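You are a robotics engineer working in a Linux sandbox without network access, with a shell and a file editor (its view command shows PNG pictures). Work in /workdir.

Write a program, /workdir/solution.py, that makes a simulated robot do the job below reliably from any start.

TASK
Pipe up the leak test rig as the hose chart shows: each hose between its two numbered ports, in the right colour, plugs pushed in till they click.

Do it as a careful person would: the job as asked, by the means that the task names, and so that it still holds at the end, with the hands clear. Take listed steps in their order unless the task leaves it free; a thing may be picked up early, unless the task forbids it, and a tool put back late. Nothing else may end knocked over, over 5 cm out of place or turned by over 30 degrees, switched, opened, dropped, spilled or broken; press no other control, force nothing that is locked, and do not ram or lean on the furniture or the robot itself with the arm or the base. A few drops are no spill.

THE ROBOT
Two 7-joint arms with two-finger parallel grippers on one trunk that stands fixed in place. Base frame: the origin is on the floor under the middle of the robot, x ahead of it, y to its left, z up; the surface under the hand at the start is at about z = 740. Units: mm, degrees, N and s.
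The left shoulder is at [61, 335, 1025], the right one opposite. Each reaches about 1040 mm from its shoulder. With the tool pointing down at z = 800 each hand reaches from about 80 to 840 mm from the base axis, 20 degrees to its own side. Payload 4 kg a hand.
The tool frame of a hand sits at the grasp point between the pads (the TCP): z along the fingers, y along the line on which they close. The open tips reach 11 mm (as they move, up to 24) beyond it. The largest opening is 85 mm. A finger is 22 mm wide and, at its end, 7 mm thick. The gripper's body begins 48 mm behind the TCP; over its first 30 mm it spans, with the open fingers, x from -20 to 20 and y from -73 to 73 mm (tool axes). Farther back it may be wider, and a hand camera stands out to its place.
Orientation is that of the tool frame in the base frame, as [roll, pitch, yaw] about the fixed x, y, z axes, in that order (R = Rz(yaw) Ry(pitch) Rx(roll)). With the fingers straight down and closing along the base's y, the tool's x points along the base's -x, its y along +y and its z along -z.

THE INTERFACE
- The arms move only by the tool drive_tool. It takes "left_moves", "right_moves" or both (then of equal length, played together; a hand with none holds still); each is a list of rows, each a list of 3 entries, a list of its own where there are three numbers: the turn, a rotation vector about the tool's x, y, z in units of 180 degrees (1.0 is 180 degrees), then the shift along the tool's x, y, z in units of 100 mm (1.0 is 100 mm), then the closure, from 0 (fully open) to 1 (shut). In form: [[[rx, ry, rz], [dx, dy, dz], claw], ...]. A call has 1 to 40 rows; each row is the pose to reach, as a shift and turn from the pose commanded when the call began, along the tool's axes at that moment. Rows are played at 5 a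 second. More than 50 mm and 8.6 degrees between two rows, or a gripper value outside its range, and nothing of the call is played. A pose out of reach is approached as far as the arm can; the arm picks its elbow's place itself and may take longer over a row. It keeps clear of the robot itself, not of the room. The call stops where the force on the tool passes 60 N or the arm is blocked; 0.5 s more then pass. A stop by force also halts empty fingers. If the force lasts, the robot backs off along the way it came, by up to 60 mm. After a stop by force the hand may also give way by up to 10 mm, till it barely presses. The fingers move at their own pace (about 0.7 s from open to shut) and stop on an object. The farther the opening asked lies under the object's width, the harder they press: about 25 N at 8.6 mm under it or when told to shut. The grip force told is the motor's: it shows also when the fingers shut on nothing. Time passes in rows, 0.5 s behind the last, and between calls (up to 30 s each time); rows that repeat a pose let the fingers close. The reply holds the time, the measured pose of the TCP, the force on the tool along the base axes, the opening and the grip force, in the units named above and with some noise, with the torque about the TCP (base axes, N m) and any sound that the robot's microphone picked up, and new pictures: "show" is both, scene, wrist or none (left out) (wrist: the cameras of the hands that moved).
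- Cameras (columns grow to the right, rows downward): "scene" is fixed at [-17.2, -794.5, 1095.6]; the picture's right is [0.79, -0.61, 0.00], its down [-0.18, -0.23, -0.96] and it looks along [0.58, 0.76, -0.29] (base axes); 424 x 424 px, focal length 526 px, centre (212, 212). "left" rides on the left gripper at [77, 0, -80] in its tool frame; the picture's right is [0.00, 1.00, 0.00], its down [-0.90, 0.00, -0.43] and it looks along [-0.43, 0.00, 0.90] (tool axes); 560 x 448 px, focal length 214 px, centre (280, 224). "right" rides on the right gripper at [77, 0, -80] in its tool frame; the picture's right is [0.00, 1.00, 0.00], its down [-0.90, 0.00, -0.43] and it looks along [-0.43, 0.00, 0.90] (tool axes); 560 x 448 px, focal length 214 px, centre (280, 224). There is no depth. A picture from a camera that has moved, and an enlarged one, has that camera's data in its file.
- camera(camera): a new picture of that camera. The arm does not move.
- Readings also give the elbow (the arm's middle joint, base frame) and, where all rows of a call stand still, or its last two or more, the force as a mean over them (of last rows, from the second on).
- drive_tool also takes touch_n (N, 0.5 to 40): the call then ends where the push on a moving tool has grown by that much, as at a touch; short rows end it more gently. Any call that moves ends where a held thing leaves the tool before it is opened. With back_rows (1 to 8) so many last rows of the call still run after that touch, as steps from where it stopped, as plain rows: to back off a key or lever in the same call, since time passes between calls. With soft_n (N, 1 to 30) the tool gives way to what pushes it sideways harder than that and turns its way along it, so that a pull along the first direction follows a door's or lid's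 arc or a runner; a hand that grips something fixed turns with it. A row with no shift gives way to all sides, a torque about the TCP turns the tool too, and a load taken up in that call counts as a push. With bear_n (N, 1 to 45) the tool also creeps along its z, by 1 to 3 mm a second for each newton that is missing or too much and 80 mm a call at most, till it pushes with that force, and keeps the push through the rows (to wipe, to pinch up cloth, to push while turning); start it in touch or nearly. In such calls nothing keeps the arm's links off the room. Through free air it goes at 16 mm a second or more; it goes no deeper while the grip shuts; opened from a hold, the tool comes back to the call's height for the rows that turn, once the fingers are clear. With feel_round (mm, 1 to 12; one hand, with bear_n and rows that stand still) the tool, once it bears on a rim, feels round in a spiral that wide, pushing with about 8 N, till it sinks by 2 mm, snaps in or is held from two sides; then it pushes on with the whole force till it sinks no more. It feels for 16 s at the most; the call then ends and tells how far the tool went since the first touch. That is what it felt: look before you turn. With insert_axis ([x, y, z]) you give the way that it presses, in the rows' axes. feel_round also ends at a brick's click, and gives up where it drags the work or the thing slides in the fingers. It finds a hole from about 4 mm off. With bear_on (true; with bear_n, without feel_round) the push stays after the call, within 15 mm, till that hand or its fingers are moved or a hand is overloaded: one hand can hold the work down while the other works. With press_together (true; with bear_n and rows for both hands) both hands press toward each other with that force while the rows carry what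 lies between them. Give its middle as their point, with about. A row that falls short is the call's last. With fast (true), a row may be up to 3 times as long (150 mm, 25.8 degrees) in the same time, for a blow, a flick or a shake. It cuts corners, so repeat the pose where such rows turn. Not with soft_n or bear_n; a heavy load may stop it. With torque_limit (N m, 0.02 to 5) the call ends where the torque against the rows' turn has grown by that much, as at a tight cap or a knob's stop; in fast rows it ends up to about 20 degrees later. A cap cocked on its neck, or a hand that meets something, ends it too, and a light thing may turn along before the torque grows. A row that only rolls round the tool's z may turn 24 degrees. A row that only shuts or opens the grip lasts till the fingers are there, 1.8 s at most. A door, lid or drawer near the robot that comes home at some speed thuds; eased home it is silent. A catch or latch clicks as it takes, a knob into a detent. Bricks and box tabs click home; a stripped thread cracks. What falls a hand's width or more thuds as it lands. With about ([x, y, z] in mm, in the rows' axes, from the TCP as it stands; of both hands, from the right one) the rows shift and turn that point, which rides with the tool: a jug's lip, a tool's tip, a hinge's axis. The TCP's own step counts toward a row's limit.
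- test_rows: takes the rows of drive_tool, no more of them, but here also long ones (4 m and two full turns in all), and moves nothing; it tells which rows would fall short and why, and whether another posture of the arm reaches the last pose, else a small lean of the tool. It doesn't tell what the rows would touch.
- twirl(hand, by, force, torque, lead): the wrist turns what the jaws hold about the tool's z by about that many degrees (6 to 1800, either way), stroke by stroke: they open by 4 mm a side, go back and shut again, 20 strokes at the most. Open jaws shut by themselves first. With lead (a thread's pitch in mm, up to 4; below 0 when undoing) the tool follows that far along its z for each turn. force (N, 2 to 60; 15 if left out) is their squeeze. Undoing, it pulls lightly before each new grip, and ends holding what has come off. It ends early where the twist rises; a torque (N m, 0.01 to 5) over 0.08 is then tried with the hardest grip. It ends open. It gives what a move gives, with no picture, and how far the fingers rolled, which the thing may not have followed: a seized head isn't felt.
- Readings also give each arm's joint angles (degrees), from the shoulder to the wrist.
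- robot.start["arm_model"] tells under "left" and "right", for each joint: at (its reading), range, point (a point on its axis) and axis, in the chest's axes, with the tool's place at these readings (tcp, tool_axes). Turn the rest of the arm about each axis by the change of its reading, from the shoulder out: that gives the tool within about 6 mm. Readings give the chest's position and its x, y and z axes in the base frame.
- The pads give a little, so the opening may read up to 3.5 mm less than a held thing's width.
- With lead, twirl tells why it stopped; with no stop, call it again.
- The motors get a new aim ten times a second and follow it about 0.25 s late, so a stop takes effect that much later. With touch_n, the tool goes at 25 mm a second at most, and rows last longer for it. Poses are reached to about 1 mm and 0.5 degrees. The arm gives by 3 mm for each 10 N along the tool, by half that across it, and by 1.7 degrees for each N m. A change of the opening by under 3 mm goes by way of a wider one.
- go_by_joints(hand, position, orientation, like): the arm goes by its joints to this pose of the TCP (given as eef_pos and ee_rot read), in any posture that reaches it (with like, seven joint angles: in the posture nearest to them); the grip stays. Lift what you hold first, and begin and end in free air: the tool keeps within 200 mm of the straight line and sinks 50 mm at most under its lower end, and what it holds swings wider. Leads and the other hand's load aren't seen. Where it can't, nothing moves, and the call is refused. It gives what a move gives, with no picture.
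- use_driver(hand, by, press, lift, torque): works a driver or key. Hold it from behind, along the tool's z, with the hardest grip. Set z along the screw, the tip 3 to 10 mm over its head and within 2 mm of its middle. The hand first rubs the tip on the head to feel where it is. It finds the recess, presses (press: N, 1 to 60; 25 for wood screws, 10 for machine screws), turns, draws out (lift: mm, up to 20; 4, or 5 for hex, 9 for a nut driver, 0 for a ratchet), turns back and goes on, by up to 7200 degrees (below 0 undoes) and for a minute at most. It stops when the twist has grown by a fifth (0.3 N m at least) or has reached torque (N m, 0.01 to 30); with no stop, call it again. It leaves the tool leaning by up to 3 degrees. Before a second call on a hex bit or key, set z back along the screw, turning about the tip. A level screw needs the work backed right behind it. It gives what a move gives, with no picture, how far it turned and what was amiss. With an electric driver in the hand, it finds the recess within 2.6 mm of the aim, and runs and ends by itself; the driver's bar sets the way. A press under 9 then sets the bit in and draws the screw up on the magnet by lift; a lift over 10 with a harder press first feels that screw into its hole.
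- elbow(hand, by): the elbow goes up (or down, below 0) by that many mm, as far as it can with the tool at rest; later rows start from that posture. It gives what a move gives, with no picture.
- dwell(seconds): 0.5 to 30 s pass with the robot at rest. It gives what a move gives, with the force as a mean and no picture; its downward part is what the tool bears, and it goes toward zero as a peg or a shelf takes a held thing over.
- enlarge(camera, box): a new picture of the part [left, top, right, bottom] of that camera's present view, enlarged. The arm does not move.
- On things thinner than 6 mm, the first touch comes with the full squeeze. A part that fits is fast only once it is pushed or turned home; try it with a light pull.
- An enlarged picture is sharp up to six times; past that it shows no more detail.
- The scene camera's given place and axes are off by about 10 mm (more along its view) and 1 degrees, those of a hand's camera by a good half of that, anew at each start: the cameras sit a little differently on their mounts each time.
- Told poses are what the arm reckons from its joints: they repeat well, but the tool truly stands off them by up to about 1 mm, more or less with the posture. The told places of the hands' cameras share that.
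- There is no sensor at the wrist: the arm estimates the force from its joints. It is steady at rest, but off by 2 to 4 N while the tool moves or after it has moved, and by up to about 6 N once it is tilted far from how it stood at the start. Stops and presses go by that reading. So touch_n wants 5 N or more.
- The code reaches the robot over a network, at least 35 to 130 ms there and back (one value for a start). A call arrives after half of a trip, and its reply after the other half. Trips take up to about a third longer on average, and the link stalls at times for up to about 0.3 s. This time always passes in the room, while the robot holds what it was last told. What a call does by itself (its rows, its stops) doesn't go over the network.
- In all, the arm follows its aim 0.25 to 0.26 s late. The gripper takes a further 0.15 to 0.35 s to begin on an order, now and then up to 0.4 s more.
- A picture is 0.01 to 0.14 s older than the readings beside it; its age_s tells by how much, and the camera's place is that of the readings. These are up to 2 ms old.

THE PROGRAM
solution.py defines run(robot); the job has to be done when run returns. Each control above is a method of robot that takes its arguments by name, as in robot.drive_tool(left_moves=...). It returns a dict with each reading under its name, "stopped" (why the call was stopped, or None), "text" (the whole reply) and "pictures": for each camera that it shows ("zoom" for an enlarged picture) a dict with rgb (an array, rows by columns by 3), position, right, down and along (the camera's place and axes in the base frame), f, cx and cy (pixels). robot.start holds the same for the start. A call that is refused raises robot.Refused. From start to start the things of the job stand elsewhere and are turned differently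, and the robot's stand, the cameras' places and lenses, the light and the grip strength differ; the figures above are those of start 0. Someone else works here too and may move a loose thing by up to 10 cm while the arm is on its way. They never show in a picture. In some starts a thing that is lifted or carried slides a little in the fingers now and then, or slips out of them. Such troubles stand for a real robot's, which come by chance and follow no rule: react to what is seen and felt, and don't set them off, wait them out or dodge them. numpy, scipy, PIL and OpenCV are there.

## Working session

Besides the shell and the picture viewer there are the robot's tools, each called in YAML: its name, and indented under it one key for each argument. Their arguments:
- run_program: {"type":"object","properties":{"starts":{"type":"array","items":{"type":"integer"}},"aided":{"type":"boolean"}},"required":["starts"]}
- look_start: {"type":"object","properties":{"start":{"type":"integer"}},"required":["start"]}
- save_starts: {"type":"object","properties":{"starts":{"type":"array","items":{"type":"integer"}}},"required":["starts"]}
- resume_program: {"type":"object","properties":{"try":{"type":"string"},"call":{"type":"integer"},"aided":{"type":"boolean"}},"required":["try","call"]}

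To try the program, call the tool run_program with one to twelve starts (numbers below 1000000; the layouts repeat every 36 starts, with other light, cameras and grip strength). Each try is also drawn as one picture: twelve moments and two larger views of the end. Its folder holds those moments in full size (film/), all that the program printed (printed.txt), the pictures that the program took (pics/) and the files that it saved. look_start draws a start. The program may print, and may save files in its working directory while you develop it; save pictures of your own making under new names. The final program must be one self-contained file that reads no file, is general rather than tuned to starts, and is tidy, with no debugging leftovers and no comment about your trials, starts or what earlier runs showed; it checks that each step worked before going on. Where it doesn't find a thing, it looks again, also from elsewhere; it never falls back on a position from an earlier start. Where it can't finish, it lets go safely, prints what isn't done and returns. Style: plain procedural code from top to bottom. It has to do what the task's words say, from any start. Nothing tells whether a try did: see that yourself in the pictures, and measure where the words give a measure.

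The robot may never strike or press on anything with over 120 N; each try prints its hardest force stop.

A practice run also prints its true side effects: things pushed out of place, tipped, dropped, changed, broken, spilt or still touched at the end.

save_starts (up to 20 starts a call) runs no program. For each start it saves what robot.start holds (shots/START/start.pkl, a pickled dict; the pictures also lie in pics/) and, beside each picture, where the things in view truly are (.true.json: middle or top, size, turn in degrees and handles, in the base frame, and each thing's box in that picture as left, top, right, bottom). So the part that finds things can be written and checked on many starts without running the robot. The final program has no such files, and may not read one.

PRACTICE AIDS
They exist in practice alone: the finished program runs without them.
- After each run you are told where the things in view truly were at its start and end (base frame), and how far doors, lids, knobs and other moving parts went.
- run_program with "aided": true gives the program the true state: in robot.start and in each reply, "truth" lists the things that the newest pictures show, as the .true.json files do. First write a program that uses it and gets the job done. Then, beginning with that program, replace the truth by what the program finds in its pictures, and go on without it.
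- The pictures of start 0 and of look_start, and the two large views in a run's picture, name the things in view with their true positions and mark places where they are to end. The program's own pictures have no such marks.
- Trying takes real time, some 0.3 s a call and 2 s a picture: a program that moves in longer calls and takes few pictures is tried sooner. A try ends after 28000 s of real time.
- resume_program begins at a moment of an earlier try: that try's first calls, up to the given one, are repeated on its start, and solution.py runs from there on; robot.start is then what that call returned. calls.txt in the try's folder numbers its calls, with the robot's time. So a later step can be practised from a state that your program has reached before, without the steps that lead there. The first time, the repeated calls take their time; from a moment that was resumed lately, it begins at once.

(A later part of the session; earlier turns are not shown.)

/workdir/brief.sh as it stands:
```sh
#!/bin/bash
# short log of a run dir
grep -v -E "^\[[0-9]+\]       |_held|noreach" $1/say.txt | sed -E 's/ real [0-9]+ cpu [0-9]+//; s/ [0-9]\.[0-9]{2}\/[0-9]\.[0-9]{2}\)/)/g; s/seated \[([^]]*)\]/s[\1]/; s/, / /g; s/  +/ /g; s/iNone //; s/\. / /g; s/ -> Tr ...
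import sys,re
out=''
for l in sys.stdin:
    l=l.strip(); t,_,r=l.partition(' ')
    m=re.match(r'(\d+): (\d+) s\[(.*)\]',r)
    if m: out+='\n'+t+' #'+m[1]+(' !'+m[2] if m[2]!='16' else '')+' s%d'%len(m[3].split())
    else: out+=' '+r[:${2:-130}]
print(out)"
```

```bash
cd /workdir; cat src/30_rig.py src/40_chart.py src/50_survey.py
```

```text
# ---------------------------------------------------------------- the rig

def brass(rgb):
    return (np.minimum(rgb[..., 0], 1.3 * rgb[..., 1]) - rgb[..., 2]) / (rgb.sum(-1) + 0.3) / 0.2


def ring_likeness(view, middle, left, half_width, half_height, step):
    """How much each point of an upright patch looks like a port; gives the points too."""
    reach = int(11 / step)
    across, high = (np.arange(-int(half / step) - reach, int(half / step) + reach + 1) * step
                    for half in (half_width, half_height))
    points = middle + across[None, :, None] * left + high[:, None, None] * UP
    rgb = sample(view["rgb"], project(view, points))
    radius = np.hypot(*np.mgrid[-reach:reach + 1, -reach:reach + 1]) * step
    ring = cv2.GaussianBlur(((radius > HOLE) & (radius < RING)).astype(np.float32), (0, 0), 1 / step)
    yellow = brass(rgb)
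    likeness = cv2.matchTemplate(yellow, ring, cv2.TM_CCOEFF_NORMED)
    contrast = cv2.matchTemplate(yellow, ring, cv2.TM_CCOEFF) / np.sum((ring - ring.mean()) ** 2)
    return likeness * np.clip(contrast / 0.3, 0, 1), points[reach:-reach, reach:-reach]


def spot_rings(view):
    """Rough places of all that looks like a port, taken to be at the ports' height."""
    height = (TABLE + PORT_HEIGHT) * UP
    found = []
    for x in np.arange(400.0, 950.0, 8.0):
        likeness, points = ring_likeness(view, height + [x, 0, 0], level(90), 650, 5, 1.0)
        peaks = (likeness > 0.6) & (likeness == ndimage.maximum_filter(likeness, 21))
        found += zip(likeness[peaks], meet_plane(view, project(view, points[peaks]), height, UP))
    rings = []
    for _, place in sorted(found, key=lambda ring: -ring[0]):
        if all(np.linalg.norm(place - other) > 25 for other in rings):
            rings.append(place)
    return np.array(rings).reshape(-1, 3)


def row_of_rings(rings):
    """The largest set of rings that lie in one row across the bench, from left to right."""
    best = rings[:0]
    for a, b in itertools.combinations(rings, 2):
        along = unit(a - b)
        row = rings[np.abs((rings - a) @ np.cross(along, UP)) < 7]
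        if abs(along[1]) > 0.8 and len(row) > len(best):
            best = row
    return best[np.argsort(-best[:, 1])]


def ring_pixel(view, port, left, search):
    """The pixel of the middle of the ring that is expected near port, or None."""
    likeness, points = ring_likeness(view, port, left, search, search, 0.5)
    if likeness.max() < 0.55:
        return None
    port = points.reshape(-1, 3)[likeness.argmax()]
    angles = np.radians(np.arange(0, 360, 10))[:, None]
    spokes = np.cos(angles) * left + np.sin(angles) * UP
    rim = project(view, port + RING * spokes)
    along = unit(np.roll(rim, 1, 0) - np.roll(rim, -1, 0))
    normals = along[:, ::-1] * [1, -1]
    normals *= np.sign(np.sum(normals * (rim - rim.mean(0)), axis=1))[:, None]
    offsets, seen = find_edges(view, rim, normals, max(1.5, np.ptp(rim[:, 0]) / 12), brass)
    if seen.sum() < 24:
        return None
    design = np.c_[normals, np.ones(len(rim))][seen]
    fit = least_squares(lambda x: design @ x - offsets[seen], np.zeros(3), loss="cauchy", f_scale=0.3)
    return project(view, port) + fit.x[:2] if np.median(np.abs(fit.fun)) < 0.5 else None


def adjust(views, sightings, ports):
    """Fit the row of ports and the cameras' mounts to sightings (view, port, column, row)."""
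    count = len(ports)

    def row_at(x):
        return np.c_[x[12] + x[13] / 100 * x[15:15 + count], x[15:15 + count], np.full(count, x[14])]

    def misfit(x):
        row, sway = row_at(x), x[15 + count:].reshape(-1, 3)
        parts = [x[:12] / np.tile([5, 5, 9, 0.7, 0.7, 0.7], 2), sway.ravel() / 0.4,
                 (row - ports).ravel() / 30]
        for index, view in enumerate(views):
            own = sightings[sightings[:, 0] == index]
            mount = x[6 * HANDS.index(view["hand"]):][:6]
            parts.append((project(view, row[own[:, 1].astype(int)] + sway[index], mount)
                          - own[:, 2:]).ravel() / 0.2)
        return np.concatenate(parts)

    slope, x0 = np.polyfit(ports[:, 1], ports[:, 0], 1)
    start = np.r_[MOUNT["left"], MOUNT["right"], x0, 100 * slope, ports[:, 2].mean(), ports[:, 1],
                  np.zeros(3 * len(views))]
    x = least_squares(misfit, start, loss="soft_l1", f_scale=1.5, max_nfev=25).x
    MOUNT.update({view["hand"]: x[6 * HANDS.index(view["hand"]):][:6] for view in views})
    return row_at(x)


def sight_ports(views, ports, search):
    left = unit(ports[0] - ports[-1])
    sightings = []
    for (index, view), (number, port) in itertools.product(enumerate(views), enumerate(ports)):
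        pixel = ring_pixel(view, port, left, search)
        if pixel is not None:
            sightings.append([index, number, *pixel])
    return np.array(sightings).reshape(-1, 4)


def refine_row(views, ports, stages):
    """Adjust the ports to the views in stages (how many views, how far off a ring is looked for).
    Gives those that two views or more bear out."""
    for count, search in stages:
        if len(ports) < 2:
            return ports
        sightings = sight_ports(views[:count], ports, search)
        ports = adjust(views[:count], sightings, ports)
    return ports[np.bincount(sightings[:, 1].astype(int), minlength=len(ports)) > 1]


def row_in(views, rows):
    """The whole row of ports. Each hand's row is first made true by its own views, the nearest to its first
    view first, since a camera that sits askew would else take one ring for the next."""
    ports = np.concatenate([refine_row(views[k::2], row, ((2, 15), (3, 15), (99, 12), (99, 5)))
                            for k, row in enumerate(rows)])
    ports = ports[np.argsort(-ports[:, 1])]
    return refine_row(views, ports[np.diff(ports[:, 1], prepend=np.inf) < -20], ((99, 7), (99, 3)))


def look_with_both(robot, places, axes):
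    move_hands(robot, {hand: [(place, axes)] for hand, place in zip(HANDS, places)}, rest=1)
    return [look(robot, hand) for hand in HANDS]


def look_round(robot, middle):
    """Views of the rig from many sides, by the left and the right hand in turn."""
    def places(offset):
        return np.array([middle + offset + SIDE[hand] * 200 * level(90) for hand in HANDS])

    halfway = (places([-90, 0, 100]) + [tool_pose(hand)[0] for hand in HANDS]) / 2
    views = look_with_both(robot, halfway, attitude(0, 38))
    for *offset, yaw, lean, roll in ((-90, 0, 100, 0, 40, 0), (-90, -55, 95, 26, 34, 0), (-85, -45, 95, 0, 32, 18),
                                     (-60, 0, 115, 0, 12, 0), (-85, 45, 95, 0, 32, -18),
                                     (-90, 55, 95, -26, 34, 0), (-60, 0, 70, 0, 30, 0)):
        views += look_with_both(robot, places(offset), attitude(yaw, lean, roll))
    return views


def measure_rig(robot):
    """Find the ports, and learn how the hands' cameras sit by seeing them from many sides."""
    for x, y, z, lean in ((470, 0, 940, 38), (500, 70, 970, 32), (440, -70, 960, 38), (420, 30, 1000, 25)):
        MOUNT.update({hand: np.zeros(6) for hand in HANDS})
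        views = look_with_both(robot, [np.array([x, y + SIDE[hand] * 160.0, z]) for hand in HANDS], attitude(0, lean))
        rows = [row_of_rings(spot_rings(view)) for view in views]
        if min(len(row) for row in rows) < 6:
            continue
        ports = row_in(views + look_round(robot, (rows[0][0] + rows[1][-1]) / 2), rows)
        if len(ports) == PORTS and np.ptp(np.diff(ports[:, 1])) < 15:
            left = unit(ports[0] - ports[-1])
            RIG.update(ports=ports, left=left, ahead=np.cross(left, UP), middle=ports.mean(0) * [1, 1, 0])
            return
    raise Unfinished("the rig's %d ports were not found" % PORTS)


def on_bench(back, left, height):
    """The point so far back from the rig's face, left of its middle and over the bench."""
    return RIG["middle"] - back * RIG["ahead"] + left * RIG["left"] + (TABLE + height) * UP


def bench_place(points):
    """How far points are back from the rig's face, left of its middle and over the bench."""
    offsets = points - on_bench(0, 0, 0)
    return -offsets @ RIG["ahead"], offsets @ RIG["left"], offsets @ UP


# ---------------------------------------------------------------- the chart

def flat_card(view):
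    """The largest white card in the view, upright and square on, with its paper at 1, 1, 1."""
    light = cv2.GaussianBlur(view["rgb"][..., 0], (0, 0), 1.0)
    paper = light > 0.72 * np.percentile(light, 92)
    paper = ndimage.binary_opening(ndimage.binary_fill_holes(paper), np.ones((15, 15)))
    outlines = cv2.findContours(paper.astype(np.uint8), cv2.RETR_EXTERNAL, cv2.CHAIN_APPROX_NONE)[0]
    if not outlines:
        return None
    outline = max(outlines, key=cv2.contourArea)
    corners = cv2.approxPolyN(outline, 4, ensure_convex=True).reshape(-1, 2).astype(np.float32)
    if len(corners) != 4:
        return None
    places = meet_plane(view, corners, on_bench(-150, 0, 0), RIG["ahead"])
    places -= places.mean(0)
    order = np.argsort(np.arctan2(places[:, 2], places @ RIG["left"]))
    frame = np.float32([[800, 600], [0, 600], [0, 0], [800, 0]])
    card = cv2.warpPerspective(view["rgb"], cv2.getPerspectiveTransform(corners[order], frame), (800, 600))
    return card / np.percentile(card.reshape(-1, 3), 75, axis=0)


def chart_lines(card):
    """For each line that hangs from the row of ports: its colour, its column and the row of its end."""
    lines = []
    for colour in COLOURS:
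        ink = tint(card, colour)
        ink = ink > 0.4 * np.percentile(ink, 99)
        ink &= ~ndimage.binary_dilation(ndimage.binary_opening(ink, np.ones((16, 24))), iterations=30)
        strokes = ndimage.binary_opening(ndimage.binary_closing(ink, np.ones((14, 1))), np.ones((22, 1)))
        for rows, columns in ndimage.find_objects(ndimage.label(strokes)[0]):
            lines.append((colour, (columns.start + columns.stop) // 2, rows.start, rows.stop, ink))
    top = np.median([line[2] for line in lines] or [0])
    return sorted((line for line in lines if abs(line[2] - top) < 20), key=lambda line: line[1])


def chart_links(card):
    """The hoses that the card's diagram shows, as (colour, left port, right port); None if unclear."""
    lines = chart_lines(card)
    links = []
    for (first, a), (second, b) in itertools.combinations(enumerate(lines), 2):
        if a[0] == b[0] and abs(a[3] - b[3]) < 14:
            bar = a[4][min(a[3], b[3]) - 10:max(a[3], b[3]) + 2, a[1]:b[1]]
            if bar.any(0).mean() > 0.7:
                links.append((a[0], first, second))
    return links if sorted(port for link in links for port in link[1:]) == list(range(PORTS)) else None


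def read_chart(robot):
    for back, left, height, lean in ((130, 90, 350, 62), (110, 40, 330, 62), (150, 130, 330, 66),
                                     (90, 70, 370, 55)):
        move_hands(robot, {"left": [(on_bench(back, left, height), attitude(0, lean))],
                           "right": [(on_bench(200, -330, 300), attitude())]}, rest=1)
        view = look(robot, "left")
        for zoom in (1.8, 1.4):
            middle = project(view, on_bench(-150, 0, 230))
            card = flat_card(look_closely(robot, "left", middle, zoom, view["grey"]))
            links = None if card is None else chart_links(card)
            if links:
                return links
    raise Unfinished("the hose chart could not be read")


# ---------------------------------------------------------------- the space over the bench

CELL = np.array([2.0, 2.0, 3.0])     # size of a voxel
GRID = (240, 520, 46)                # voxels ahead, to the left and up


def grid_corner():
    return on_bench(476, -500, -33)


def voxel_of(points):
    """Index of each point's voxel in a flattened volume; points outside go to the empty rim."""
    cells = np.rint((points - grid_corner()) / CELL).astype(int)
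    return np.ravel_multi_index(np.moveaxis(cells, -1, 0), GRID, mode="clip")


def place_of(voxels):
    return np.stack(np.unravel_index(voxels, GRID), -1) * CELL + grid_corner()


def votes(view):
    """Each pixel's vote for red, blue, yellow and black along its ray, and the votes' weights."""
    rgb = view["rgb"]
    tints = np.stack([tint(rgb, colour) for colour in COLOURS], -1)
    strongest = np.clip(cv2.dilate(tints, np.ones((5, 5))), 0.4, 0.7)
    shown = np.clip((tints / strongest - 0.2) / 0.75, 0, 1)
    black = np.clip((0.9 - rgb.max(-1, keepdims=True)) / 0.4, 0, 1) * (1 - shown.max(-1, keepdims=True))
    shown = np.concatenate([shown, black], -1)
    weights = 1 - 0.8 * (shown.max(-1, keepdims=True) - shown)
    fingers = cv2.morphologyEx(black, cv2.MORPH_OPEN, np.ones((13, 13)))
    fingers[:250] = 0
    weights[cv2.dilate(fingers, np.ones((17, 17))) > 0.5] = 0
    return np.log(0.1 + 0.9 * shown) * weights, weights


def carve(views):
    """For red, blue, yellow and black: how well all views agree that it fills each voxel."""
    total, weight = np.zeros((2, GRID[2], GRID[0], GRID[1], 4), np.float32)
    for view in views:
        place, axes = camera_pose(view)
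        lens = np.array([[view["f"], 0, view["centre"][0]], [0, view["f"], view["centre"][1]], [0, 0, 1]])
        images = votes(view)
        for layer in range(1, GRID[2] - 1):
            plane = np.c_[[0, CELL[1], 0], [CELL[0], 0, 0], grid_corner() + layer * CELL[2] * UP - place]
            for volume, image in zip((total, weight), images):
                volume[layer] += cv2.warpPerspective(image, lens @ axes.T @ plane, (GRID[1], GRID[0]),
                                                     flags=cv2.INTER_LINEAR | cv2.WARP_INVERSE_MAP)
    agreed = np.exp(total / (weight + 1e-3)) * np.clip(weight - 0.8, 0, 1)
    agreed[:, [0, -1]] = agreed[:, :, [0, -1]] = 0
    return dict(zip(COLOURS + ("black",), np.ascontiguousarray(agreed.transpose(3, 1, 2, 0))))
```

```bash
cd /workdir; cat src/52_plugs.py src/54_hoses.py; cat xr.py; cat b2.sh; ls runs | tail -14
```

```text
# ---------------------------------------------------------------- plugs

def plug_axes(nose, up=UP):
    """Columns: along the nose, to the side, and up."""
    side = unit(np.cross(up, nose))
    return np.array([nose, side, np.cross(nose, side)]).T


def plug_points(plug, along):
    """Points of a plug's axis, so far ahead of its middle."""
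    return plug["middle"] + np.multiply.outer(along, plug["nose"])


def outline_of(view, plug, axes):
    """Points on the edge of a plug's coloured body as the view has it, in the plug's own axes,
    and the outward normals there in the picture."""
    middle, angles = plug["middle"], np.radians(np.arange(0, 360, 60) + plug.get("roll", 0))
    corners = np.array([[end, CORNER * np.sin(a), CORNER * np.cos(a)] for end in (-BODY, BODY) for a in angles])
    pixels = project(view, middle + corners @ axes.T)
    hull = cv2.convexHull(pixels.astype(np.float32), returnPoints=False).ravel()
    points, normals = [], []
    for a, b in zip(hull, np.roll(hull, -1)):
        if "roll" in plug:
            parts = np.array([0.9, 0.93, 0.96]) if a // 6 != b // 6 else np.linspace(0.15, 0.85, 7)
            parts = 1 - parts if a // 6 > b // 6 else parts
        else:
            parts = np.linspace(0.1, 0.9, 9) if a // 6 != b // 6 else np.array([0.3, 0.7])
        points += [corners[a] + part * (corners[b] - corners[a]) for part in parts]
        normals += [unit(pixels[b] - pixels[a] + 1e-6)[::-1] * [1, -1]] * len(parts)
    points, normals = np.array(points), np.array(normals)
    eye = (camera_pose(view)[0] - middle) @ axes
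    across = unit(np.cross([1, 0, 0], eye))
    clear = (points[:, 0] > -BODY + 0.1) | (np.abs(points @ across) > 5.5) | (eye[0] > -BODY)
    points, normals = points[clear], normals[clear]
    if eye[0] < -BODY - 10:
        arc = np.radians([-50, -25, 0, 25, 50])[:, None]
        spokes = np.cos(arc) * np.cross(across, [1, 0, 0]) + np.sin(arc) * across
        base, inner = ([-BODY, 0, 0] + radius * spokes for radius in (4.9, 3.9))
        ends = project(view, middle + np.array([base, inner - [0.5, 0, 0]]) @ axes.T)
        points, normals = np.r_[points, base], np.r_[normals, unit(ends[1] - ends[0])]
    return points, normals


def edge_sightings(view, plug, axes, reach):
    """Where the view shows the edges of a plug, within reach (mm) of where they are expected."""
    points, normals = outline_of(view, plug, axes)
    pixels = project(view, plug["middle"] + points @ axes.T)
    place, camera = camera_pose(view)
    scale = view["f"] / max((plug["middle"] - place) @ camera[:, 2], 1)
    core = sample(view["rgb"], project(view, plug_points(plug, np.arange(-12, 13, 3.0))))
    full = max(np.percentile(purity(core, plug["colour"]), 70), 0.22)
    offsets, seen = find_edges(view, pixels, normals, max(1.5, reach * scale),
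                               lambda rgb: purity(rgb, plug["colour"]) / full * 1.2)
    return view, points[seen], normals[seen], (pixels + offsets[:, None] * normals)[seen], len(points)


def fit_plug(views, plug, reaches=(3.0, 1.5), up=UP, doubt=(4, 4, 4, 1, 12, 12)):
    """Fit a plug's body to its edges in the views. The doubt about the first guess is given along,
    across and up in mm, and for roll, pitch and yaw in degrees. 'support' is the share of edges that fit."""
    first, frame = plug["middle"], plug_axes(plug["nose"], up)

    def pose(x):
        return first + frame @ x[:3], frame @ turn(x[3:])

    def misfit(x):
        middle, axes = pose(x)
        gaps = [np.sum((project(view, middle + points @ axes.T) - pixels) * normals, axis=1)
                / (0.25 + view["f"] / 4000) for view, points, normals, pixels, _ in sightings]
        return np.concatenate(gaps + [x / doubt])

    x = np.zeros(6)
    for reach in reaches:
        sightings = [edge_sightings(view, plug, pose(x)[1], reach) for view in views]
        fit = least_squares(misfit, x, loss="cauchy", f_scale=2.0, max_nfev=12)
        x = fit.x
        plug = dict(plug, middle=pose(x)[0], nose=pose(x)[1][:, 0])
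    expected = sum(sighting[4] for sighting in sightings)
    return dict(plug, support=np.sum(np.abs(fit.fun[:-6]) < 2.5) / max(expected, 1))


def views_of(views, point):
    """The views that show a point clear of the picture's edge and of the fingers."""
    return [view for view in views if np.all(np.abs(project(view, point) - [280, 132]) < [265, 120])]


def plug_likeness(volumes, colour, voxels, nose):
    """How much the voxels look like the middle of a plug with its cone and the start of its hose."""
    own, black = volumes[colour], volumes["black"]
    marks = [(own, 1 / 15, along, side) for along in (-13, -7, 0, 7, 13) for side in (-5, 0, 5)]
    marks += [(own, -0.4, -20, 0), (black, 0.2, -19, 0), (black, 0.2, -21, 0), (own, 0.15, -28, 0),
              (own, 0.15, -34, 0), (own, -0.15, 21, -3), (own, -0.15, 21, 3), (own, -0.1, -27, -8),
              (own, -0.1, -27, 8), (own, -0.1, 0, -11), (own, -0.1, 0, 11)]
    offsets = np.rint([[*mark[2:], 0] for mark in marks] @ plug_axes(nose).T / CELL) @ [GRID[1] * GRID[2], GRID[2], 1]
    return sum(weight * volume.take(voxels + int(offset), mode="clip")
               for (volume, weight, _, _), offset in zip(marks, offsets))


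def plug_guesses(volumes, colour):
    """Poses at which the voxels look like a plug; the likeliest first."""
    voxels = np.flatnonzero(ndimage.uniform_filter(volumes[colour], (4, 4, 1)) > 0.72)
    back, _, height = bench_place(place_of(voxels))
    possible = (back > 10) & (height > 5) & (height < 62)
    voxels, height = voxels[possible], height[possible]
    best, noses = np.zeros(len(voxels)), np.zeros((len(voxels), 3))
    for yaw, pitch in itertools.product(range(0, 360, 10), (0, -14, 14, -28, 28, -42, -56)):
        nose = level(yaw) * np.cos(np.radians(pitch)) + UP * np.sin(np.radians(pitch))
        score = plug_likeness(volumes, colour, voxels, nose) - abs(pitch) / 400 - height / 300
        noses[score > best] = nose
        best = np.maximum(best, score)
    order = np.argsort(-best)[:np.sum(best > 0.8)]
    return [{"colour": colour, "middle": middle, "nose": nose, "score": score}
            for middle, nose, score in zip(place_of(voxels[order]), noses[order], best[order])]


def overlap(plug, other):
    """Whether two plugs would take up the same room."""
    along = np.array([-20.0, -12, -4, 4, 12])
    gaps = plug_points(plug, along)[:, None] - plug_points(other, along)
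    return np.sum(np.linalg.norm(gaps * [1, 1, 0.6], axis=-1).min(1) < 9) >= 2


def loose_plugs(views, volumes, colour, seated, count):
    """Up to count plugs of a colour that lie about."""
    found, guesses = [], plug_guesses(volumes, colour)
    for other in seated:
        guesses = [guess for guess in guesses if not overlap(guess, other)]
    for _ in range(count + 3):
        if guesses:
            found.append(fit_plug(views_of(views, guesses[0]["middle"]), guesses[0]))
            guesses = [guess for guess in guesses[1:] if not overlap(guess, guesses[0])]
    plugs = []
    for plug in sorted(found, key=lambda plug: -plug["score"] - plug["support"]):
        if plug["score"] + plug["support"] > 1.55 and not any(overlap(plug, other) for other in plugs + seated):
            plugs.append(plug)
    return plugs[:count]


def plug_in_port(views, volumes, port):
    """The plug that sticks in a port, with how far it stands 'out' of its seat; or None."""
    middles = RIG["ports"][port] - np.multiply.outer(BODY + np.arange(0, NOSE, 2), RIG["ahead"])
    scores = np.array([plug_likeness(volumes, colour, voxel_of(middles), RIG["ahead"]) for colour in COLOURS])
    colour, place = np.unravel_index(scores.argmax(), scores.shape)
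    if scores.max() < 0.8:
        return None
    plug = {"colour": COLOURS[colour], "middle": middles[place], "nose": RIG["ahead"], "score": scores.max()}
    plug = fit_plug(views_of(views, plug["middle"]), plug, doubt=(4, 0.2, 0.15, 5, 1, 1))
    out = bench_place(plug["middle"])[0] - BODY
    return dict(plug, port=port, out=out) if plug["score"] + plug["support"] > 1.3 else None


# ---------------------------------------------------------------- hoses

STRIDE = 5.0    # between the points of a traced hose


def half_traces(own, plug):
    """Likely courses of the first half of a plug's hose: their points, last directions and costs."""
    bends = np.array([(a, b) for a in range(-24, 25, 8) for b in range(-24, 25, 8) if np.hypot(a, b) < 25
                      and (a == 0 or b == 0 or np.hypot(a, b) < 12 or abs(a) == abs(b))], float)
    stiffness = 0.12 * np.sum(bends ** 2, axis=1) / 100
    paths = plug_points(plug, np.array([[-BODY - CONE]]))
    ways, costs = -plug["nose"][None], np.zeros(1)
    for _ in range(round(HOSE_LENGTH / 2 / STRIDE)):
        side = unit(np.cross(ways, UP) + 1e-6)
        turned = unit(ways[:, None] + np.radians(bends) @ np.stack([side, np.cross(side, ways)], 1))
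        ends = paths[:, -1:] + STRIDE * turned
        back, _, height = bench_place(ends - HOSE_RADIUS * UP)
        totals = (costs[:, None] + stiffness + 2 * (1 - own.take(voxel_of(ends)))
                  + np.abs(height) / 300 + 0.3 * ((height < -2) & (back < EDGE))).ravel()
        turned, ends = turned.reshape(-1, 3), ends.reshape(-1, 3)
        order = np.argsort(totals)[:4000]
        states = np.rint(np.c_[ends[order] / [3, 3, 5], turned[order] * 3]) @ 509.0 ** np.arange(6)[::-1]
        kept = order[np.sort(np.unique(states, return_index=True)[1])[:700]]
        paths = np.concatenate([paths[kept // len(bends)], ends[kept, None]], 1)
        ways, costs = turned[kept], totals[kept]
    return paths, ways, costs


def join(first, second):
    """The best whole hose that two plugs' half traces make: its cost and its points."""
    gaps = second[0][None, :, -1] - first[0][:, None, -1]
    along = np.einsum("ijk,ik->ij", gaps, first[1])
    across = np.sum(gaps ** 2, axis=-1) - along ** 2
    misfit = across / 12 + along ** 2 / 50 + 12 * (1 + first[1] @ second[1].T)
    costs = first[2][:, None] + second[2] + np.minimum(misfit, 30)
    a, b = np.unravel_index(costs.argmin(), costs.shape)
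    points = ndimage.gaussian_filter1d(np.r_[first[0][a], second[0][b, -2::-1]], 0.8, 0, mode="nearest")
    run = np.r_[0, np.cumsum(np.linalg.norm(np.diff(points, axis=0), axis=1))]
    even = np.linspace(0, run[-1], len(points))
    return costs[a, b], np.array([np.interp(even, run, values) for values in points.T]).T


def pairings(items):
    """All ways to take the items in pairs; of an odd number, one is left over."""
    if len(items) < 2:
        yield []
        return
    if len(items) % 2:
        yield from pairings(items[1:])
    for other in items[1:]:
        for rest in pairings([item for item in items[1:] if item != other]):
            yield [(items[0], other)] + rest


def trace_hoses(own, plugs, surcharge):
    """Pair the plugs of one colour by following their hoses; surcharge(a, b) adds what else is known.

    Each hose has its plugs, its points, and the margin by which it beats other pairings.
    A plug that is left over makes a hose with one plug and half its points."""
    own = own.copy()
    body = np.mgrid[-BODY:BODY:1.5, -6:6.1:1.5, -6:6.1:1.5].reshape(3, -1).T
    for plug in plugs:
        own.put(voxel_of(plug["middle"] + body @ plug_axes(plug["nose"]).T), 0.3)
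    halves = [half_traces(own, plug) for plug in plugs]
    joined = {pair: join(halves[pair[0]], halves[pair[1]])
              for pair in itertools.combinations(range(len(plugs)), 2)}

    def cost_of(pairing):
        shared = sum(np.sum(cKDTree(joined[a][1]).query(joined[b][1])[0] < 3.5)
                     for a, b in itertools.combinations(pairing, 2))
        return 0.5 * shared + sum(joined[a, b][0] + surcharge(plugs[a], plugs[b]) for a, b in pairing)

    ranked = sorted((cost_of(pairing), pairing) for pairing in pairings(list(range(len(plugs)))))
    least, best = ranked[0]
    hoses = [{"colour": plugs[0]["colour"], "plugs": [plugs[k] for k in pair], "points": joined[pair][1],
              "margin": min([cost - least for cost, pairing in ranked if pair not in pairing] + [99])}
             for pair in best]
    return hoses + [{"colour": plug["colour"], "plugs": [plug], "points": halves[k][0][0], "margin": 0}
                    for k, plug in enumerate(plugs) if not any(k in pair for pair in best)]

import glob as _glob
def run(robot):
    READINGS.update(robot.start)
    t = robot.start['time']
    path, steps = min(eval(open('/workdir/v/resume.txt').read()), key=lambda e: abs(e[0] - t))[1:]
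    d = _pickle.load(open(sorted(_glob.glob('/workdir/runs/%s/*_scene.pkl' % path))[0], 'rb'))
    MOUNT.update(d['MOUNT']); RIG.update(d['RIG'])
    scene = None; CLICKED.update(range(16))
    for k in range(steps + 1):
        scene = look_over(robot, d['links'], scene, 0)
        if k < steps and open_links(scene, d['links']): take_step(robot, scene, d['links'], 0)
#!/bin/bash
# log without the routine insertions
./brief.sh $1 ${2:-90} | sed -E 's/ p-?[0-9]+\)/)/g; s/ t1[3-8] o26//; s/ p0\.0//; s/PLUG_IN/IN/; s/ push//; s/ [0-9]+_trail//; s/ nostop//' | grep -v -E "^\[[0-9]+\] #[0-9]+ s[0-9]+ IN [a-z]\([^)]*\) -> [0-9]+ [lr] \[[^]]*\] y-?[0-9]+( t[0-9]+ o[0-9]+)? r[0-9.]+( p[01]\.[0-9])? w1[345]\.[0-9] S -?[0-9.]+ F-?[0-9]+$"
022_start3
023_start3
024_start18
024_start20
024_start22
024_start23
024_start25
024_start27
024_start28
024_start30
024_start31
024_start33
024_start34
024_start35
```

```bash
cd /workdir; ./b2.sh runs/024_start18 | head -40 | cut -c1-330; echo; ./b2.sh runs/024_start31 | head -30 | cut -c1-330
```

```text
[37] #001 s0 PARK y(140,379,9 y28) y(118,327,9 y25) l [294 293 6.] i30 y71 t15 o20 r-0.8 p9.7 w4.4 to [406 404 33.] trail True
[85] #003 !15 s0
[102] #004 !15 s0
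[163] #007 !15 s1
[179] #008 !15 s1
[193] #009 !15 s1 LAY_OUT b(248,381,24 y-17) l [289 395 17.] i4 y-23 t20 o20 r-1.0 p8.1 w5.2 to [157 166 35.]
[238] #010 s1
[254] #011 s1
[271] #012 s1 IN y(84,205,8 y-46) -> 3 l [ 92 213 7.] y-46 t17 o20 r0.1 p9.3 w14.0 x 14.5 F-3 push x 13.9 F-4 push x 13.0 F1 push x 5.0 F-1 push x 13.1 F-2 push x 12.3 F-4 push x 12.5 F-1
[339] #021 s1
[354] #022 s1
[408] #025 s2
[426] #026 s2
[443] #027 s2 PARK b(113,182,8 y20) b(106,37,9 y-22) l [282 105 6.] i34 y97 t30 o20 r4.5 p1.7 w5.2 to [409 144 35.] trail True
[586] #033 s4 PARK r(134,-93,8 y-10) r(126,-48,7 y-10) l [309 -39 3.] i34 y81 t30 o20 r6.9 p0.7 w4.8 to [415 -46 38.] trail True short {'left': ([414.0 -18.0 175.0] [1.3 -23.1 -122.7] 0.1 [1.5 -1.2 1.4])} ['left hand ou
[828] #043 s8 IN b(56,-124,8 y-2) -> 7 -> plug_in False LAY_OUT b(58,-171,9 y-2) b(56,-124,8 y-2) r [ 103 -169 8.] i4 y1 t0 o20 r9.6 w5.2 to [159 -84 32.]
[925] #044 s8 IN b(111,-81,8 y3) -> 7 -> plug_in False LAY_OUT b(111,-81,8 y3) b(115,-156,9 y-10) r [ 160 -149 9.] i4 y-8 tnan o20 r9.4 w4.8 to [159 -64 32.]
[1006] #045 s8 IN b(113,-60,9 y0) -> 7 -> plug_in False LAY_OUT b(113,-60,9 y0) b(108,-79,8 y12) r [163 -61 13.] i5 y-1 t20 o20 r5.1 p1.6 w4.8 to [162 -84 35.]
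[1053] #046 s8 IN b(112,-83,8 y3) -> 7 -> plug_in False LAY_OUT b(111,-161,8 y-10) b(112,-83,8 y3) r [ 156 -153 6.] i4 y-9 t0 o20 r9.6 w4.8 to [159 -64 34.]
[1127] #047 s8 IN b(111,-66,7 y-1) -> 7 l [114 -66 7.] y-1 r19.3 p0.8 w14.8 short {'left': ([84.0 -17.0 354.0] [-35.5 -48.5 -321.3] 14.2 [0.1 0.0 2.3])} ['left hand o CARRY FAILED 14.8 []
[1158] #048 s8 IN b(111,-64,8 y1) -> 7 short {'left': ([132.0 -65.0 71.0] [-2.4 0.7 15.8] 0.2 [1.4 -2.0 1.9])} ['left hand out of l [114 -64 8.] y1 r20.0 p5.0 -> False 26.0 CARRY FAILED 26.0 ['left hand out of reach approached as far as the arm can: row 3 (row 3:
[1181] #049 s8 IN b(112,-64,8 y1) -> 7 -> plug_in False LAY_OUT b(112,-64,8 y1) b(116,-147,8 y-14) r [ 160 -136 9.] i4 y-11 t0 o20 r9.6 w4.8 to [159 -84 32.]
[1218] #050 s8 IN b(116,-83,9 y3) -> 7 -> plug_in False LAY_OUT b(114,-152,7 y-8) b(116,-83,9 y3) r [ 159 -146 5.] i4 y-8 t0 o20 r9.5 w5.2 to [159 -64 35.]
[1282] #051 s8 IN b(110,-72,7 y-2) -> 7 -> plug_in False LAY_OUT b(110,-72,7 y-2) b(115,-147,8 y-13) r [ 159 -138 6.] i4 y-9 t0 o20 r9.6 w4.8 to [159 -94 35.]
[1324] #052 !15 s8
[1339] #053 !15 s8
[1355] #054 s8 IN b(110,-97,8 y5) -> 7 -> plug_in False LAY_OUT b(110,-97,8 y5) b(114,-173,7 y-13) r [ 158 -162 6.] i4 y-13 t0 o20 r9.5 w5.2 to [159 -64 34.]
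[1424] #055 s8 IN b(113,-64,7 y4) -> 7 -> plug_in False LAY_OUT b(113,-64,7 y4) b(117,-146,7 y-11) r [ 162 -137 5.] i4 y-10 t0 o20 r9.6 w4.8 to [159 -84 35.]
[1465] #056 s8 IN b(113,-81,9 y2) -> 7 -> plug_in False LAY_OUT b(113,-81,9 y2) b(113,-161,8 y-11) r [ 158 -152 5.] i4 y-13 t0 o20 r9.6 w4.8 to [159 -64 35.]
[1545] #057 s8 IN b(113,-66,7 y3) -> 7 -> plug_in False LAY_OUT b(113,-66,7 y3) b(116,-146,8 y-10) r [ 161 -138 6.] i4 y-10 t0 o20 r9.6 w4.8 to [159 -84 34.]
[1584] #058 s8 IN b(113,-82,7 y2) -> 7 -> plug_in False LAY_OUT b(113,-82,7 y2) b(116,-160,7 y-12) r [ 160 -150 6.] i4 y-12 t0 o20 r9.6 w4.8 to [159 -64 34.]
[1643] #059 s8 IN b(111,-65,7 y5) -> 7 -> plug_in False LAY_OUT b(114,-149,8 y-12) b(111,-65,7 y5) r [ 159 -142 5.] i4 y-8 t0 o20 r9.5 w4.8 to [159 -84 35.]
[1685] #060 s8 IN b(114,-82,8 y3) -> 7 -> plug_in False LAY_OUT b(114,-82,8 y3) b(115,-162,7 y-12) r [ 160 -152 7.] i4 y-12 t0 o20 r9.6 w4.8 to [159 -64 33.]
[1755] #061 s8 IN b(110,-64,7 y6) -> 7 -> plug_in False LAY_OUT b(110,-64,7 y6) b(113,-149,9 y-11) r [ 158 -141 5.] i4 y-10 t0 o20 r9.5 w4.8 to [159 -84 35.]


[37] #001 s0 PARK b(193,226,9 y-6) b(185,245,9 y-20) l [364 281 5.] i34 y71 t30 o20 r4.4 p0.6 w5.3 to [415 403 36.] trail True
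[161] #007 s2 PARK y(149,126,10 y-26) y(128,167,10 y-25) l [308 209 3.] i34 y60 t30 o20 r3.5 p1.2 w5.3 to [415 63 39.] trail True
[206] #009 s2 PARK b(68,110,9 y-31) b(94,68,9 y-30) l [236 184 5.] i34 y60 t30 o20 r5.8 p0.8 w5.3 to [415 163 36.] trail True
[339] #015 s4 PARK r(77,-45,9 y26) r(57,-87,9 y25) l [ 236 -129 10.] i33 y103 t30 o20 r7.6 p1.4 w5.3 to [415 13 34.] trail True
[386] #017 s4 IN b(175,-55,10 y0) -> 5 -> plug_in False LAY_OUT b(176,-101,9 y1) b(175,-55,10 y0) r [ 221 -102 9.] i4 y1 t0 o20 r9.5 w5.3 to [159 -74 32.]
[536] #022 s6 IN b(111,-72,10 y3) -> 6 -> plug_in False LAY_OUT b(111,-72,10 y3) b(114,-154,10 y-11) r [162 -75 8.] i5 y3 t20 o20 r5.2 p1.6 w4.8 to [162 -54 35.]
[610] #023 s6 IN b(112,-53,10 y3) -> 6 -> plug_in False LAY_OUT b(112,-53,10 y3) b(117,-138,10 y-13) r [ 162 -127 8.] i4 y-13 t0 o20 r9.4 w4.8 to [159 -74 32.]
[688] #024 s6 IN b(111,-72,9 y1) -> 6 -> plug_in False LAY_OUT b(111,-72,9 y1) b(108,-127,9 y-4) r [162 -73 8.] i5 y1 t20 o20 r5.3 p1.6 w5.3 to [162 -54 35.]
[765] #025 s6 IN b(111,-51,9 y6) -> 6 -> plug_in False LAY_OUT b(106,-121,9 y-4) b(111,-51,9 y6) r [ 151 -118 8.] i4 y-4 t0 o20 r9.5 w5.3 to [159 -74 32.]
[837] #026 s6 IN b(111,-72,10 y4) -> 6 -> plug_in False LAY_OUT b(111,-72,10 y4) b(114,-157,10 y-12) r [161 -76 9.] i5 y4 t20 o20 r4.9 p1.6 w4.8 to [162 -54 35.]
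[918] #027 s6 IN b(111,-52,10 y3) -> 6 -> plug_in False LAY_OUT b(111,-52,10 y3) b(117,-137,10 y-14) r [ 161 -126 9.] i4 y-11 t0 o20 r9.5 w4.8 to [159 -74 32.]
[996] #028 s6 IN b(112,-72,9 y4) -> 6 -> plug_in False LAY_OUT b(112,-72,9 y4) b(113,-151,9 y-11) r [162 -74 7.] i5 y-3 t20 o20 r5.3 p1.6 w5.3 to [162 -54 35.]
[1073] #029 s6 IN b(110,-49,9 y6) -> 6 -> plug_in False LAY_OUT b(108,-129,9 y-9) b(110,-49,9 y6) r [ 153 -122 8.] i4 y-9 tnan o20 r9.7 w5.3 to [159 -64 32.]
[1147] #030 s6 IN b(110,-62,10 y5) -> 6 -> plug_in False LAY_OUT b(110,-62,10 y5) b(114,-146,11 y-11) r [160 -66 8.] i5 y4 t20 o20 r5.4 p1.6 w4.8 to [162 -44 35.]
[1220] #031 s6 IN b(111,-43,9 y4) -> 6 -> plug_in False LAY_OUT b(111,-43,9 y4) b(116,-128,10 y-13) r [ 161 -118 9.] i4 y-12 t0 o20 r9.5 w4.8 to [159 -64 32.]
[1295] #032 s6 IN b(111,-63,9 y3) -> 6 -> plug_in False LAY_OUT b(111,-63,9 y3) b(112,-142,9 y-11) r [162 -66 7.] i5 y3 t20 o20 r5.3 p1.6 w5.3 to [162 -44 36.]
[1369] #033 s6 IN b(112,-42,9 y5) -> 6 -> plug_in False LAY_OUT b(112,-42,9 y5) b(110,-119,9 y-9) r [ 155 -112 8.] i4 y-6 t0 o20 r9.5 w4.8 to [159 -64 32.]
[1447] #034 s6 IN b(111,-61,9 y4) -> 6 -> plug_in False LAY_OUT b(114,-143,10 y-10) b(111,-61,9 y4) r [ 164 -134 9.] i5 y-10 t20 o20 r5.1 p1.6 w4.8 to [162 -44 35.]
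[1520] #035 s6 IN b(112,-41,9 y3) -> 6 -> plug_in False LAY_OUT b(112,-41,9 y3) b(112,-119,9 y-11) r [ 157 -111 8.] i4 y-11 t0 o20 r9.6 w5.3 to [159 -64 32.]
[1593] #036 s6 IN b(112,-62,9 y5) -> 6 -> plug_in False LAY_OUT b(112,-62,9 y5) b(115,-144,11 y-11) r [163 -66 8.] i5 y3 t20 o20 r5.4 p1.6 w4.8 to [162 -44 35.]
[1660] #037 s6 IN b(111,-43,9 y3) -> 6 -> plug_in False LAY_OUT b(111,-43,9 y3) b(117,-127,10 y-14) r [ 162 -116 8.] i4 y-11 t0 o20 r9.5 w4.8 to [159 -64 32.]
[1737] #038 s6 IN b(112,-62,9 y2) -> 6 -> plug_in False LAY_OUT b(114,-138,9 y-11) b(112,-62,9 y2) r [163 -64 7.] i5 y2 t20 o20 r5.2 p1.6 w5.3 to [162 -44 36.]
```

```bash
cd /workdir; for s in 20 22 23 25 27 28 30 33 34 35; do echo "== $s"; grep -E "short|noreach|CARRY|NOT THERE|refused" runs/024_start$s/say.txt | grep -v "short {'[a-z]*': (\[[0-9]\.0," | cut -c1-260 | head -8; done 2>&1 | head -90
```

```text
== 20
[126]    noreach left yaw -82 left hand would fall short: row 3, 4, 5, 6, 7, 8, 9, 10, 11, 12, 13, 15, 16 (row 3: joint 6, 7 at its end (1 is at the shoulder); short by 11.0 mm and
[126]    noreach left yaw 98 left hand would fall short: row 16, 17 (row 16: joint 4 at its end (1 is at the shoulder); short by 23.0 mm and 0.0 degrees; another posture of the ar
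[126]    noreach left yaw -92 left hand would fall short: row 4, 5, 6, 7, 8, 9, 10, 11, 12, 13, 14, 15 (row 4: joint 6, 7 at its end (1 is at the shoulder); short by 29.0 mm and 15
== 22
[90]    noreach left yaw -98 left hand would fall short: row 4, 5, 6, 7, 8, 9, 10, 11, 12, 13, 14, 16, 17 (row 4: joint 6, 7 at its end (1 is at the shoulder); short by 46.0 mm an
[90]    noreach left yaw 82 left hand would fall short: row 15, 16 (row 15: joint 4 at its end (1 is at the shoulder); short by 32.0 mm and 0.0 degrees; another posture of the ar
[90]    noreach left yaw -98 left hand would fall short: row 4, 5, 6, 7, 8, 9, 10, 11, 12, 13, 14, 16, 17 (row 4: joint 6, 7 at its end (1 is at the shoulder); short by 46.0 mm an
[90]    noreach left yaw 82 left hand would fall short: row 15, 16 (row 15: joint 4 at its end (1 is at the shoulder); short by 28.0 mm and 0.0 degrees; another posture of the ar
[137]    noreach left yaw 42 left hand would fall short: row 17, 18, 19 (row 17: joint 4 at its end (1 is at the shoulder); short by 64.0 mm and 0.0 degrees; another posture of th
[137]    noreach left yaw 54 left hand would fall short: row 16, 17, 18, 19, 20 (row 16: joint 4 at its end (1 is at the shoulder); short by 33.0 mm and 0.0 degrees; another postu
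[208]   short {'left': ([30.0, 329.0, 48.0], [9.8, -0.1, 1.6], 1.4, [-0.4, 1.5, -0.8])} []
[251]   short {'left': ([31.0, 240.0, 46.0], [10.5, 0.3, 2.0], 1.4, [-1.6, 0.3, 0.0])} []
== 23
[47]    noreach left yaw -67 left hand would fall short: row 10, 11, 12, 13, 15, 16 (row 10: joint 6, 7 at its end (1 is at the shoulder); short by 46.0 mm and 22.0 degrees; anoth
[47]    noreach left yaw -67 left hand would fall short: row 7, 8, 9, 10, 11, 12 (row 7: joint 6, 7 at its end (1 is at the shoulder); short by 39.0 mm and 0.0 degrees; another po
[47]    noreach left yaw -67 left hand would fall short: row 10, 11, 12, 13, 14, 15, 16 (row 10: joint 6, 7 at its end (1 is at the shoulder); short by 56.0 mm and 22.0 degrees; a
[47]    noreach left yaw -78 left hand would fall short: row 8, 9, 10, 11, 12, 13, 14, 15 (row 8: joint 6, 7 at its end (1 is at the shoulder); short by 6.0 mm and 0.0 degrees; an
[120]   short {'left': ([29.0, 330.0, 46.0], [9.8, 0.0, 2.0], 1.3, [-4.5, 0.6, 0.1])} []
[157]   short {'left': ([29.0, 241.0, 48.0], [10.0, 0.4, 0.9], 1.4, [-1.1, 0.3, -3.6])} []
[203]   short {'left': ([28.0, 288.0, 47.0], [9.9, -0.3, 2.1], 1.2, [-2.5, 0.5, 0.0])} []
[244]   short {'left': ([30.0, 198.0, 46.0], [10.2, 0.9, 2.0], 1.3, [-3.4, 0.6, 1.6])} []
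== 25
[116]    noreach left yaw -90 left hand would fall short: row 5, 6, 7, 8, 9, 10, 11, 12, 13, 14, 15, 16, 17, 18, 19 (row 5: joint 6, 7 at its end (1 is at the shoulder); short by 5
[260]    noreach left yaw -67 left hand would fall short: row 3, 4, 5, 6, 7 (row 3: joint 7 at its end (1 is at the shoulder); short by 17.0 mm and 6.0 degrees; another posture of 
[382]    noreach right yaw 88 right hand would fall short: row 15, 16 (row 15: joint 4, 7 at its end (1 is at the shoulder); short by 16.0 mm and 0.0 degrees; another posture of th
[382]    noreach right yaw -92 right hand would fall short: row 15 (row 15: joint 4 at its end (1 is at the shoulder); short by 19.0 mm and 0.0 degrees; another posture of the arm r
== 27
== 28
[85]    noreach left yaw -84 left hand would fall short: row 3, 4, 5, 6, 7, 8, 9, 10, 11, 12, 13, 14, 15, 16, 18, 19, 20 (row 3: joint 6, 7 at its end (1 is at the shoulder); shor
[85]    noreach left yaw 96 left hand would fall short: row 19, 20, 21, 24 (row 19: joint 1, 4 at its end (1 is at the shoulder); short by 31.0 mm and 0.0 degrees; another postur
[85]    noreach left yaw -94 left hand would fall short: row 4, 5, 6, 7, 8, 9, 10, 11, 12, 13, 14, 15, 16, 17 (row 4: joint 6, 7 at its end (1 is at the shoulder); short by 49.0 m
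[235]   short {'left': ([28.0, 242.0, 49.0], [8.5, 0.0, 1.3], 1.4, [-2.8, -0.4, -0.6])} []
[320]   short {'left': ([28.0, 199.0, 47.0], [9.5, 0.4, 1.9], 1.3, [-3.6, -0.1, 0.2])} []
[334]    noreach right yaw 72 right hand would fall short: row 9, 10, 11 (row 9: joint 7 at its end (1 is at the shoulder); short by 59.0 mm and 9.0 degrees; another posture of the
[365]   short {'right': ([417.0, -200.0, 175.0], [3.1, 15.4, -108.7], 0.5, [-1.6, 1.6, 0.9])} ['right hand out of reach, approached as far as the arm can: row 2 (row 2: joint 4 at its end (1 is at the shoulder); short by 9.0 mm and 0.0 degrees)']
[420]   short {'right': ([114.0, -94.0, 25.0], [-0.6, 0.7, 4.4], 0.2, [0.4, 1.1, 3.4])} ["stopped in row 10 (right hand): the force on the tool changed by as much as was asked; the commanded pose now lies on the row's line, as far along as "]
== 30
[45]    noreach left yaw -82 left hand would fall short: row 9, 10, 11, 12, 14, 15, 16, 17, 18, 19 (row 9: joint 6, 7 at its end (1 is at the shoulder); short by 75.0 mm and 0.0 d
[45]    noreach left yaw 98 left hand would fall short: row 15, 16, 17, 18 (row 15: joint 4 at its end (1 is at the shoulder); short by 14.0 mm and 0.0 degrees; another posture o
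[45]    noreach left yaw 86 left hand would fall short: row 15, 16 (row 15: joint 4 at its end (1 is at the shoulder); short by 43.0 mm and 0.0 degrees; another posture of the ar
[45]    noreach left yaw -82 left hand would fall short: row 7, 8, 9, 10, 11 (row 7: joint 6, 7 at its end (1 is at the shoulder); short by 66.0 mm and 0.0 degrees; another postur
[364]    noreach right yaw -89 right hand would fall short: row 16 (row 16: the arm would meet the robot's body; short by 21.0 mm and 0.0 degrees; another posture of the arm reaches
[387]   short {'right': ([415.0, -116.0, 37.0], [8.5, 0.5, 10.2], 0.4, [0.4, -0.6, 1.1])} ["right hand out of reach, approached as far as the arm can: row 23 (row 23: the arm would meet the robot's body; short by 9.0 mm and 0.0 degrees)"]
[387]   CARRY FAILED 4.4 ["right hand out of reach, approached as far as the arm can: row 23 (row 23: the arm would meet the robot's body; short by 9.0 mm and 0.0 degrees)"]
[411]    noreach right yaw 93 right hand would fall short: row 12, 13, 14, 15, 16, 17 (row 12: joint 5, 6 at its end (1 is at the shoulder); short by 5.0 mm and 5.0 degrees; anothe
== 33
[45]    noreach left yaw -93 left hand would fall short: row 4, 5, 6, 7, 8, 9, 10, 11, 12, 13, 15, 16, 17, 18, 19, 20, 21 (row 4: joint 6, 7 at its end (1 is at the shoulder); sho
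[45]    noreach left yaw 87 left hand would fall short: row 15, 16, 17, 18, 19, 21 (row 15: joint 4 at its end (1 is at the shoulder); short by 65.0 mm and 0.0 degrees; another p
[45]    noreach left yaw -93 left hand would fall short: row 8, 9, 10, 11, 12 (row 8: joint 6, 7 at its end (1 is at the shoulder); short by 60.0 mm and 0.0 degrees; another postu
[130]   short {'left': ([190.0, 80.0, 235.0], [114.8, 2.2, -49.5], 10.2, [0.9, -0.5, 0.2]), 'right': ([190.0, -390.0, 235.0], [76.2, 0.6, -32.5], 6.9, [1.3, 0.7, -0.1])} ['left hand out of reach, approached as far as the arm can: row 1 (row 1: joint 1 at its e
[132]   short {'left': ([300.0, 80.0, 225.0], [35.0, 0.9, -5.2], 1.8, [0.3, -1.9, -0.6]), 'right': ([300.0, -390.0, 225.0], [0.3, 0.7, -0.4], 0.2, [1.9, 1.4, -0.6])} ['left hand out of reach, approached as far as the arm can: row 5 (row 5: joint 1 at its end (
[290]    noreach right yaw 97 right hand would fall short: row 14, 15, 16, 17, 18, 19, 20 (row 14: joint 1, 4 at its end (1 is at the shoulder); short by 67.0 mm and 0.0 degrees; a
[290]    noreach right yaw -83 right hand would fall short: row 13, 14, 15, 16, 17 (row 13: joint 4 at its end (1 is at the shoulder); short by 73.0 mm and 0.0 degrees; another post
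[315]   short {'right': ([415.0, -78.0, 37.0], [63.1, -0.2, 61.1], 0.1, [1.1, 1.3, 0.3])} ["right hand out of reach, approached as far as the arm can: row 19 (row 19: the arm would meet the robot's body; short by 22.0 mm and 0.0 degrees)"]
== 34
[57]    noreach left yaw -84 left hand would fall short: row 4, 5, 10, 11, 12, 13, 14, 15, 16, 17, 18, 19 (row 4: joint 4, 7 at its end (1 is at the shoulder); short by 33.0 mm an
[57]    noreach left yaw 96 left hand would fall short: row 5, 6, 7 (row 5: joint 4 at its end (1 is at the shoulder); short by 34.0 mm and 0.0 degrees; another posture of the ar
[57]    noreach left yaw -84 left hand would fall short: row 4, 5, 10, 11, 12, 14, 15, 16, 17, 18, 19, 20 (row 4: joint 4, 7 at its end (1 is at the shoulder); short by 33.0 mm an
[57]    noreach left yaw 96 left hand would fall short: row 5, 6, 7, 15, 16, 17, 18 (row 5: joint 4 at its end (1 is at the shoulder); short by 34.0 mm and 0.0 degrees; another p
[57]    noreach left yaw -95 left hand would fall short: row 9, 10, 11, 12, 13, 14, 15, 16, 17, 18, 19, 20 (row 9: joint 6, 7 at its end (1 is at the shoulder); short by 12.0 mm a
[268]    noreach right yaw 96 right hand would fall short: row 14, 15, 16, 17, 18 (row 14: joint 4 at its end (1 is at the shoulder); short by 9.0 mm and 0.0 degrees; another postu
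[268]    noreach right yaw -84 right hand would fall short: row 13, 14, 15, 16, 19 (row 13: joint 4 at its end (1 is at the shoulder); short by 25.0 mm and 0.0 degrees; another post
[322]    noreach right yaw 92 right hand would fall short: row 4, 5, 6, 7, 15, 16, 17, 18, 19, 20 (row 4: joint 3, 4 at its end (1 is at the shoulder); short by 37.0 mm and 19.0 de
== 35
[46]    noreach left yaw -67 left hand would fall short: row 10, 11, 12, 13, 15, 16 (row 10: joint 6, 7 at its end (1 is at the shoulder); short by 56.0 mm and 22.0 degrees; anoth
[46]    noreach left yaw -67 left hand would fall short: row 10, 11, 12, 13, 14, 15 (row 10: joint 6, 7 at its end (1 is at the shoulder); short by 77.0 mm and 22.0 degrees; anoth
[46]    noreach left yaw -67 left hand would fall short: row 7, 8, 9, 10, 11, 12 (row 7: joint 6, 7 at its end (1 is at the shoulder); short by 22.0 mm and 0.0 degrees; another po
[46]    noreach left yaw -57 left hand would fall short: row 15, 16, 19 (row 15: joint 4 at its end (1 is at the shoulder); short by 45.0 mm and 0.0 degrees; another posture of th
[46]    noreach left yaw 113 left hand would fall short: row 16 (row 16: joint 4 at its end (1 is at the shoulder); short by 15.0 mm and 0.0 degrees; another posture of the arm re
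[46]    noreach left yaw -67 left hand would fall short: row 7, 8, 9, 10, 11, 12 (row 7: joint 6, 7 at its end (1 is at the shoulder); short by 22.0 mm and 0.0 degrees; another po
[46]    noreach left yaw -57 left hand would fall short: row 15, 16 (row 15: joint 4 at its end (1 is at the shoulder); short by 33.0 mm and 0.0 degrees; another posture of the ar
[46]    noreach left yaw -57 left hand would fall short: row 8, 9, 10, 11, 12 (row 8: joint 6, 7 at its end (1 is at the shoulder); short by 82.0 mm and 0.0 degrees; another postu
```

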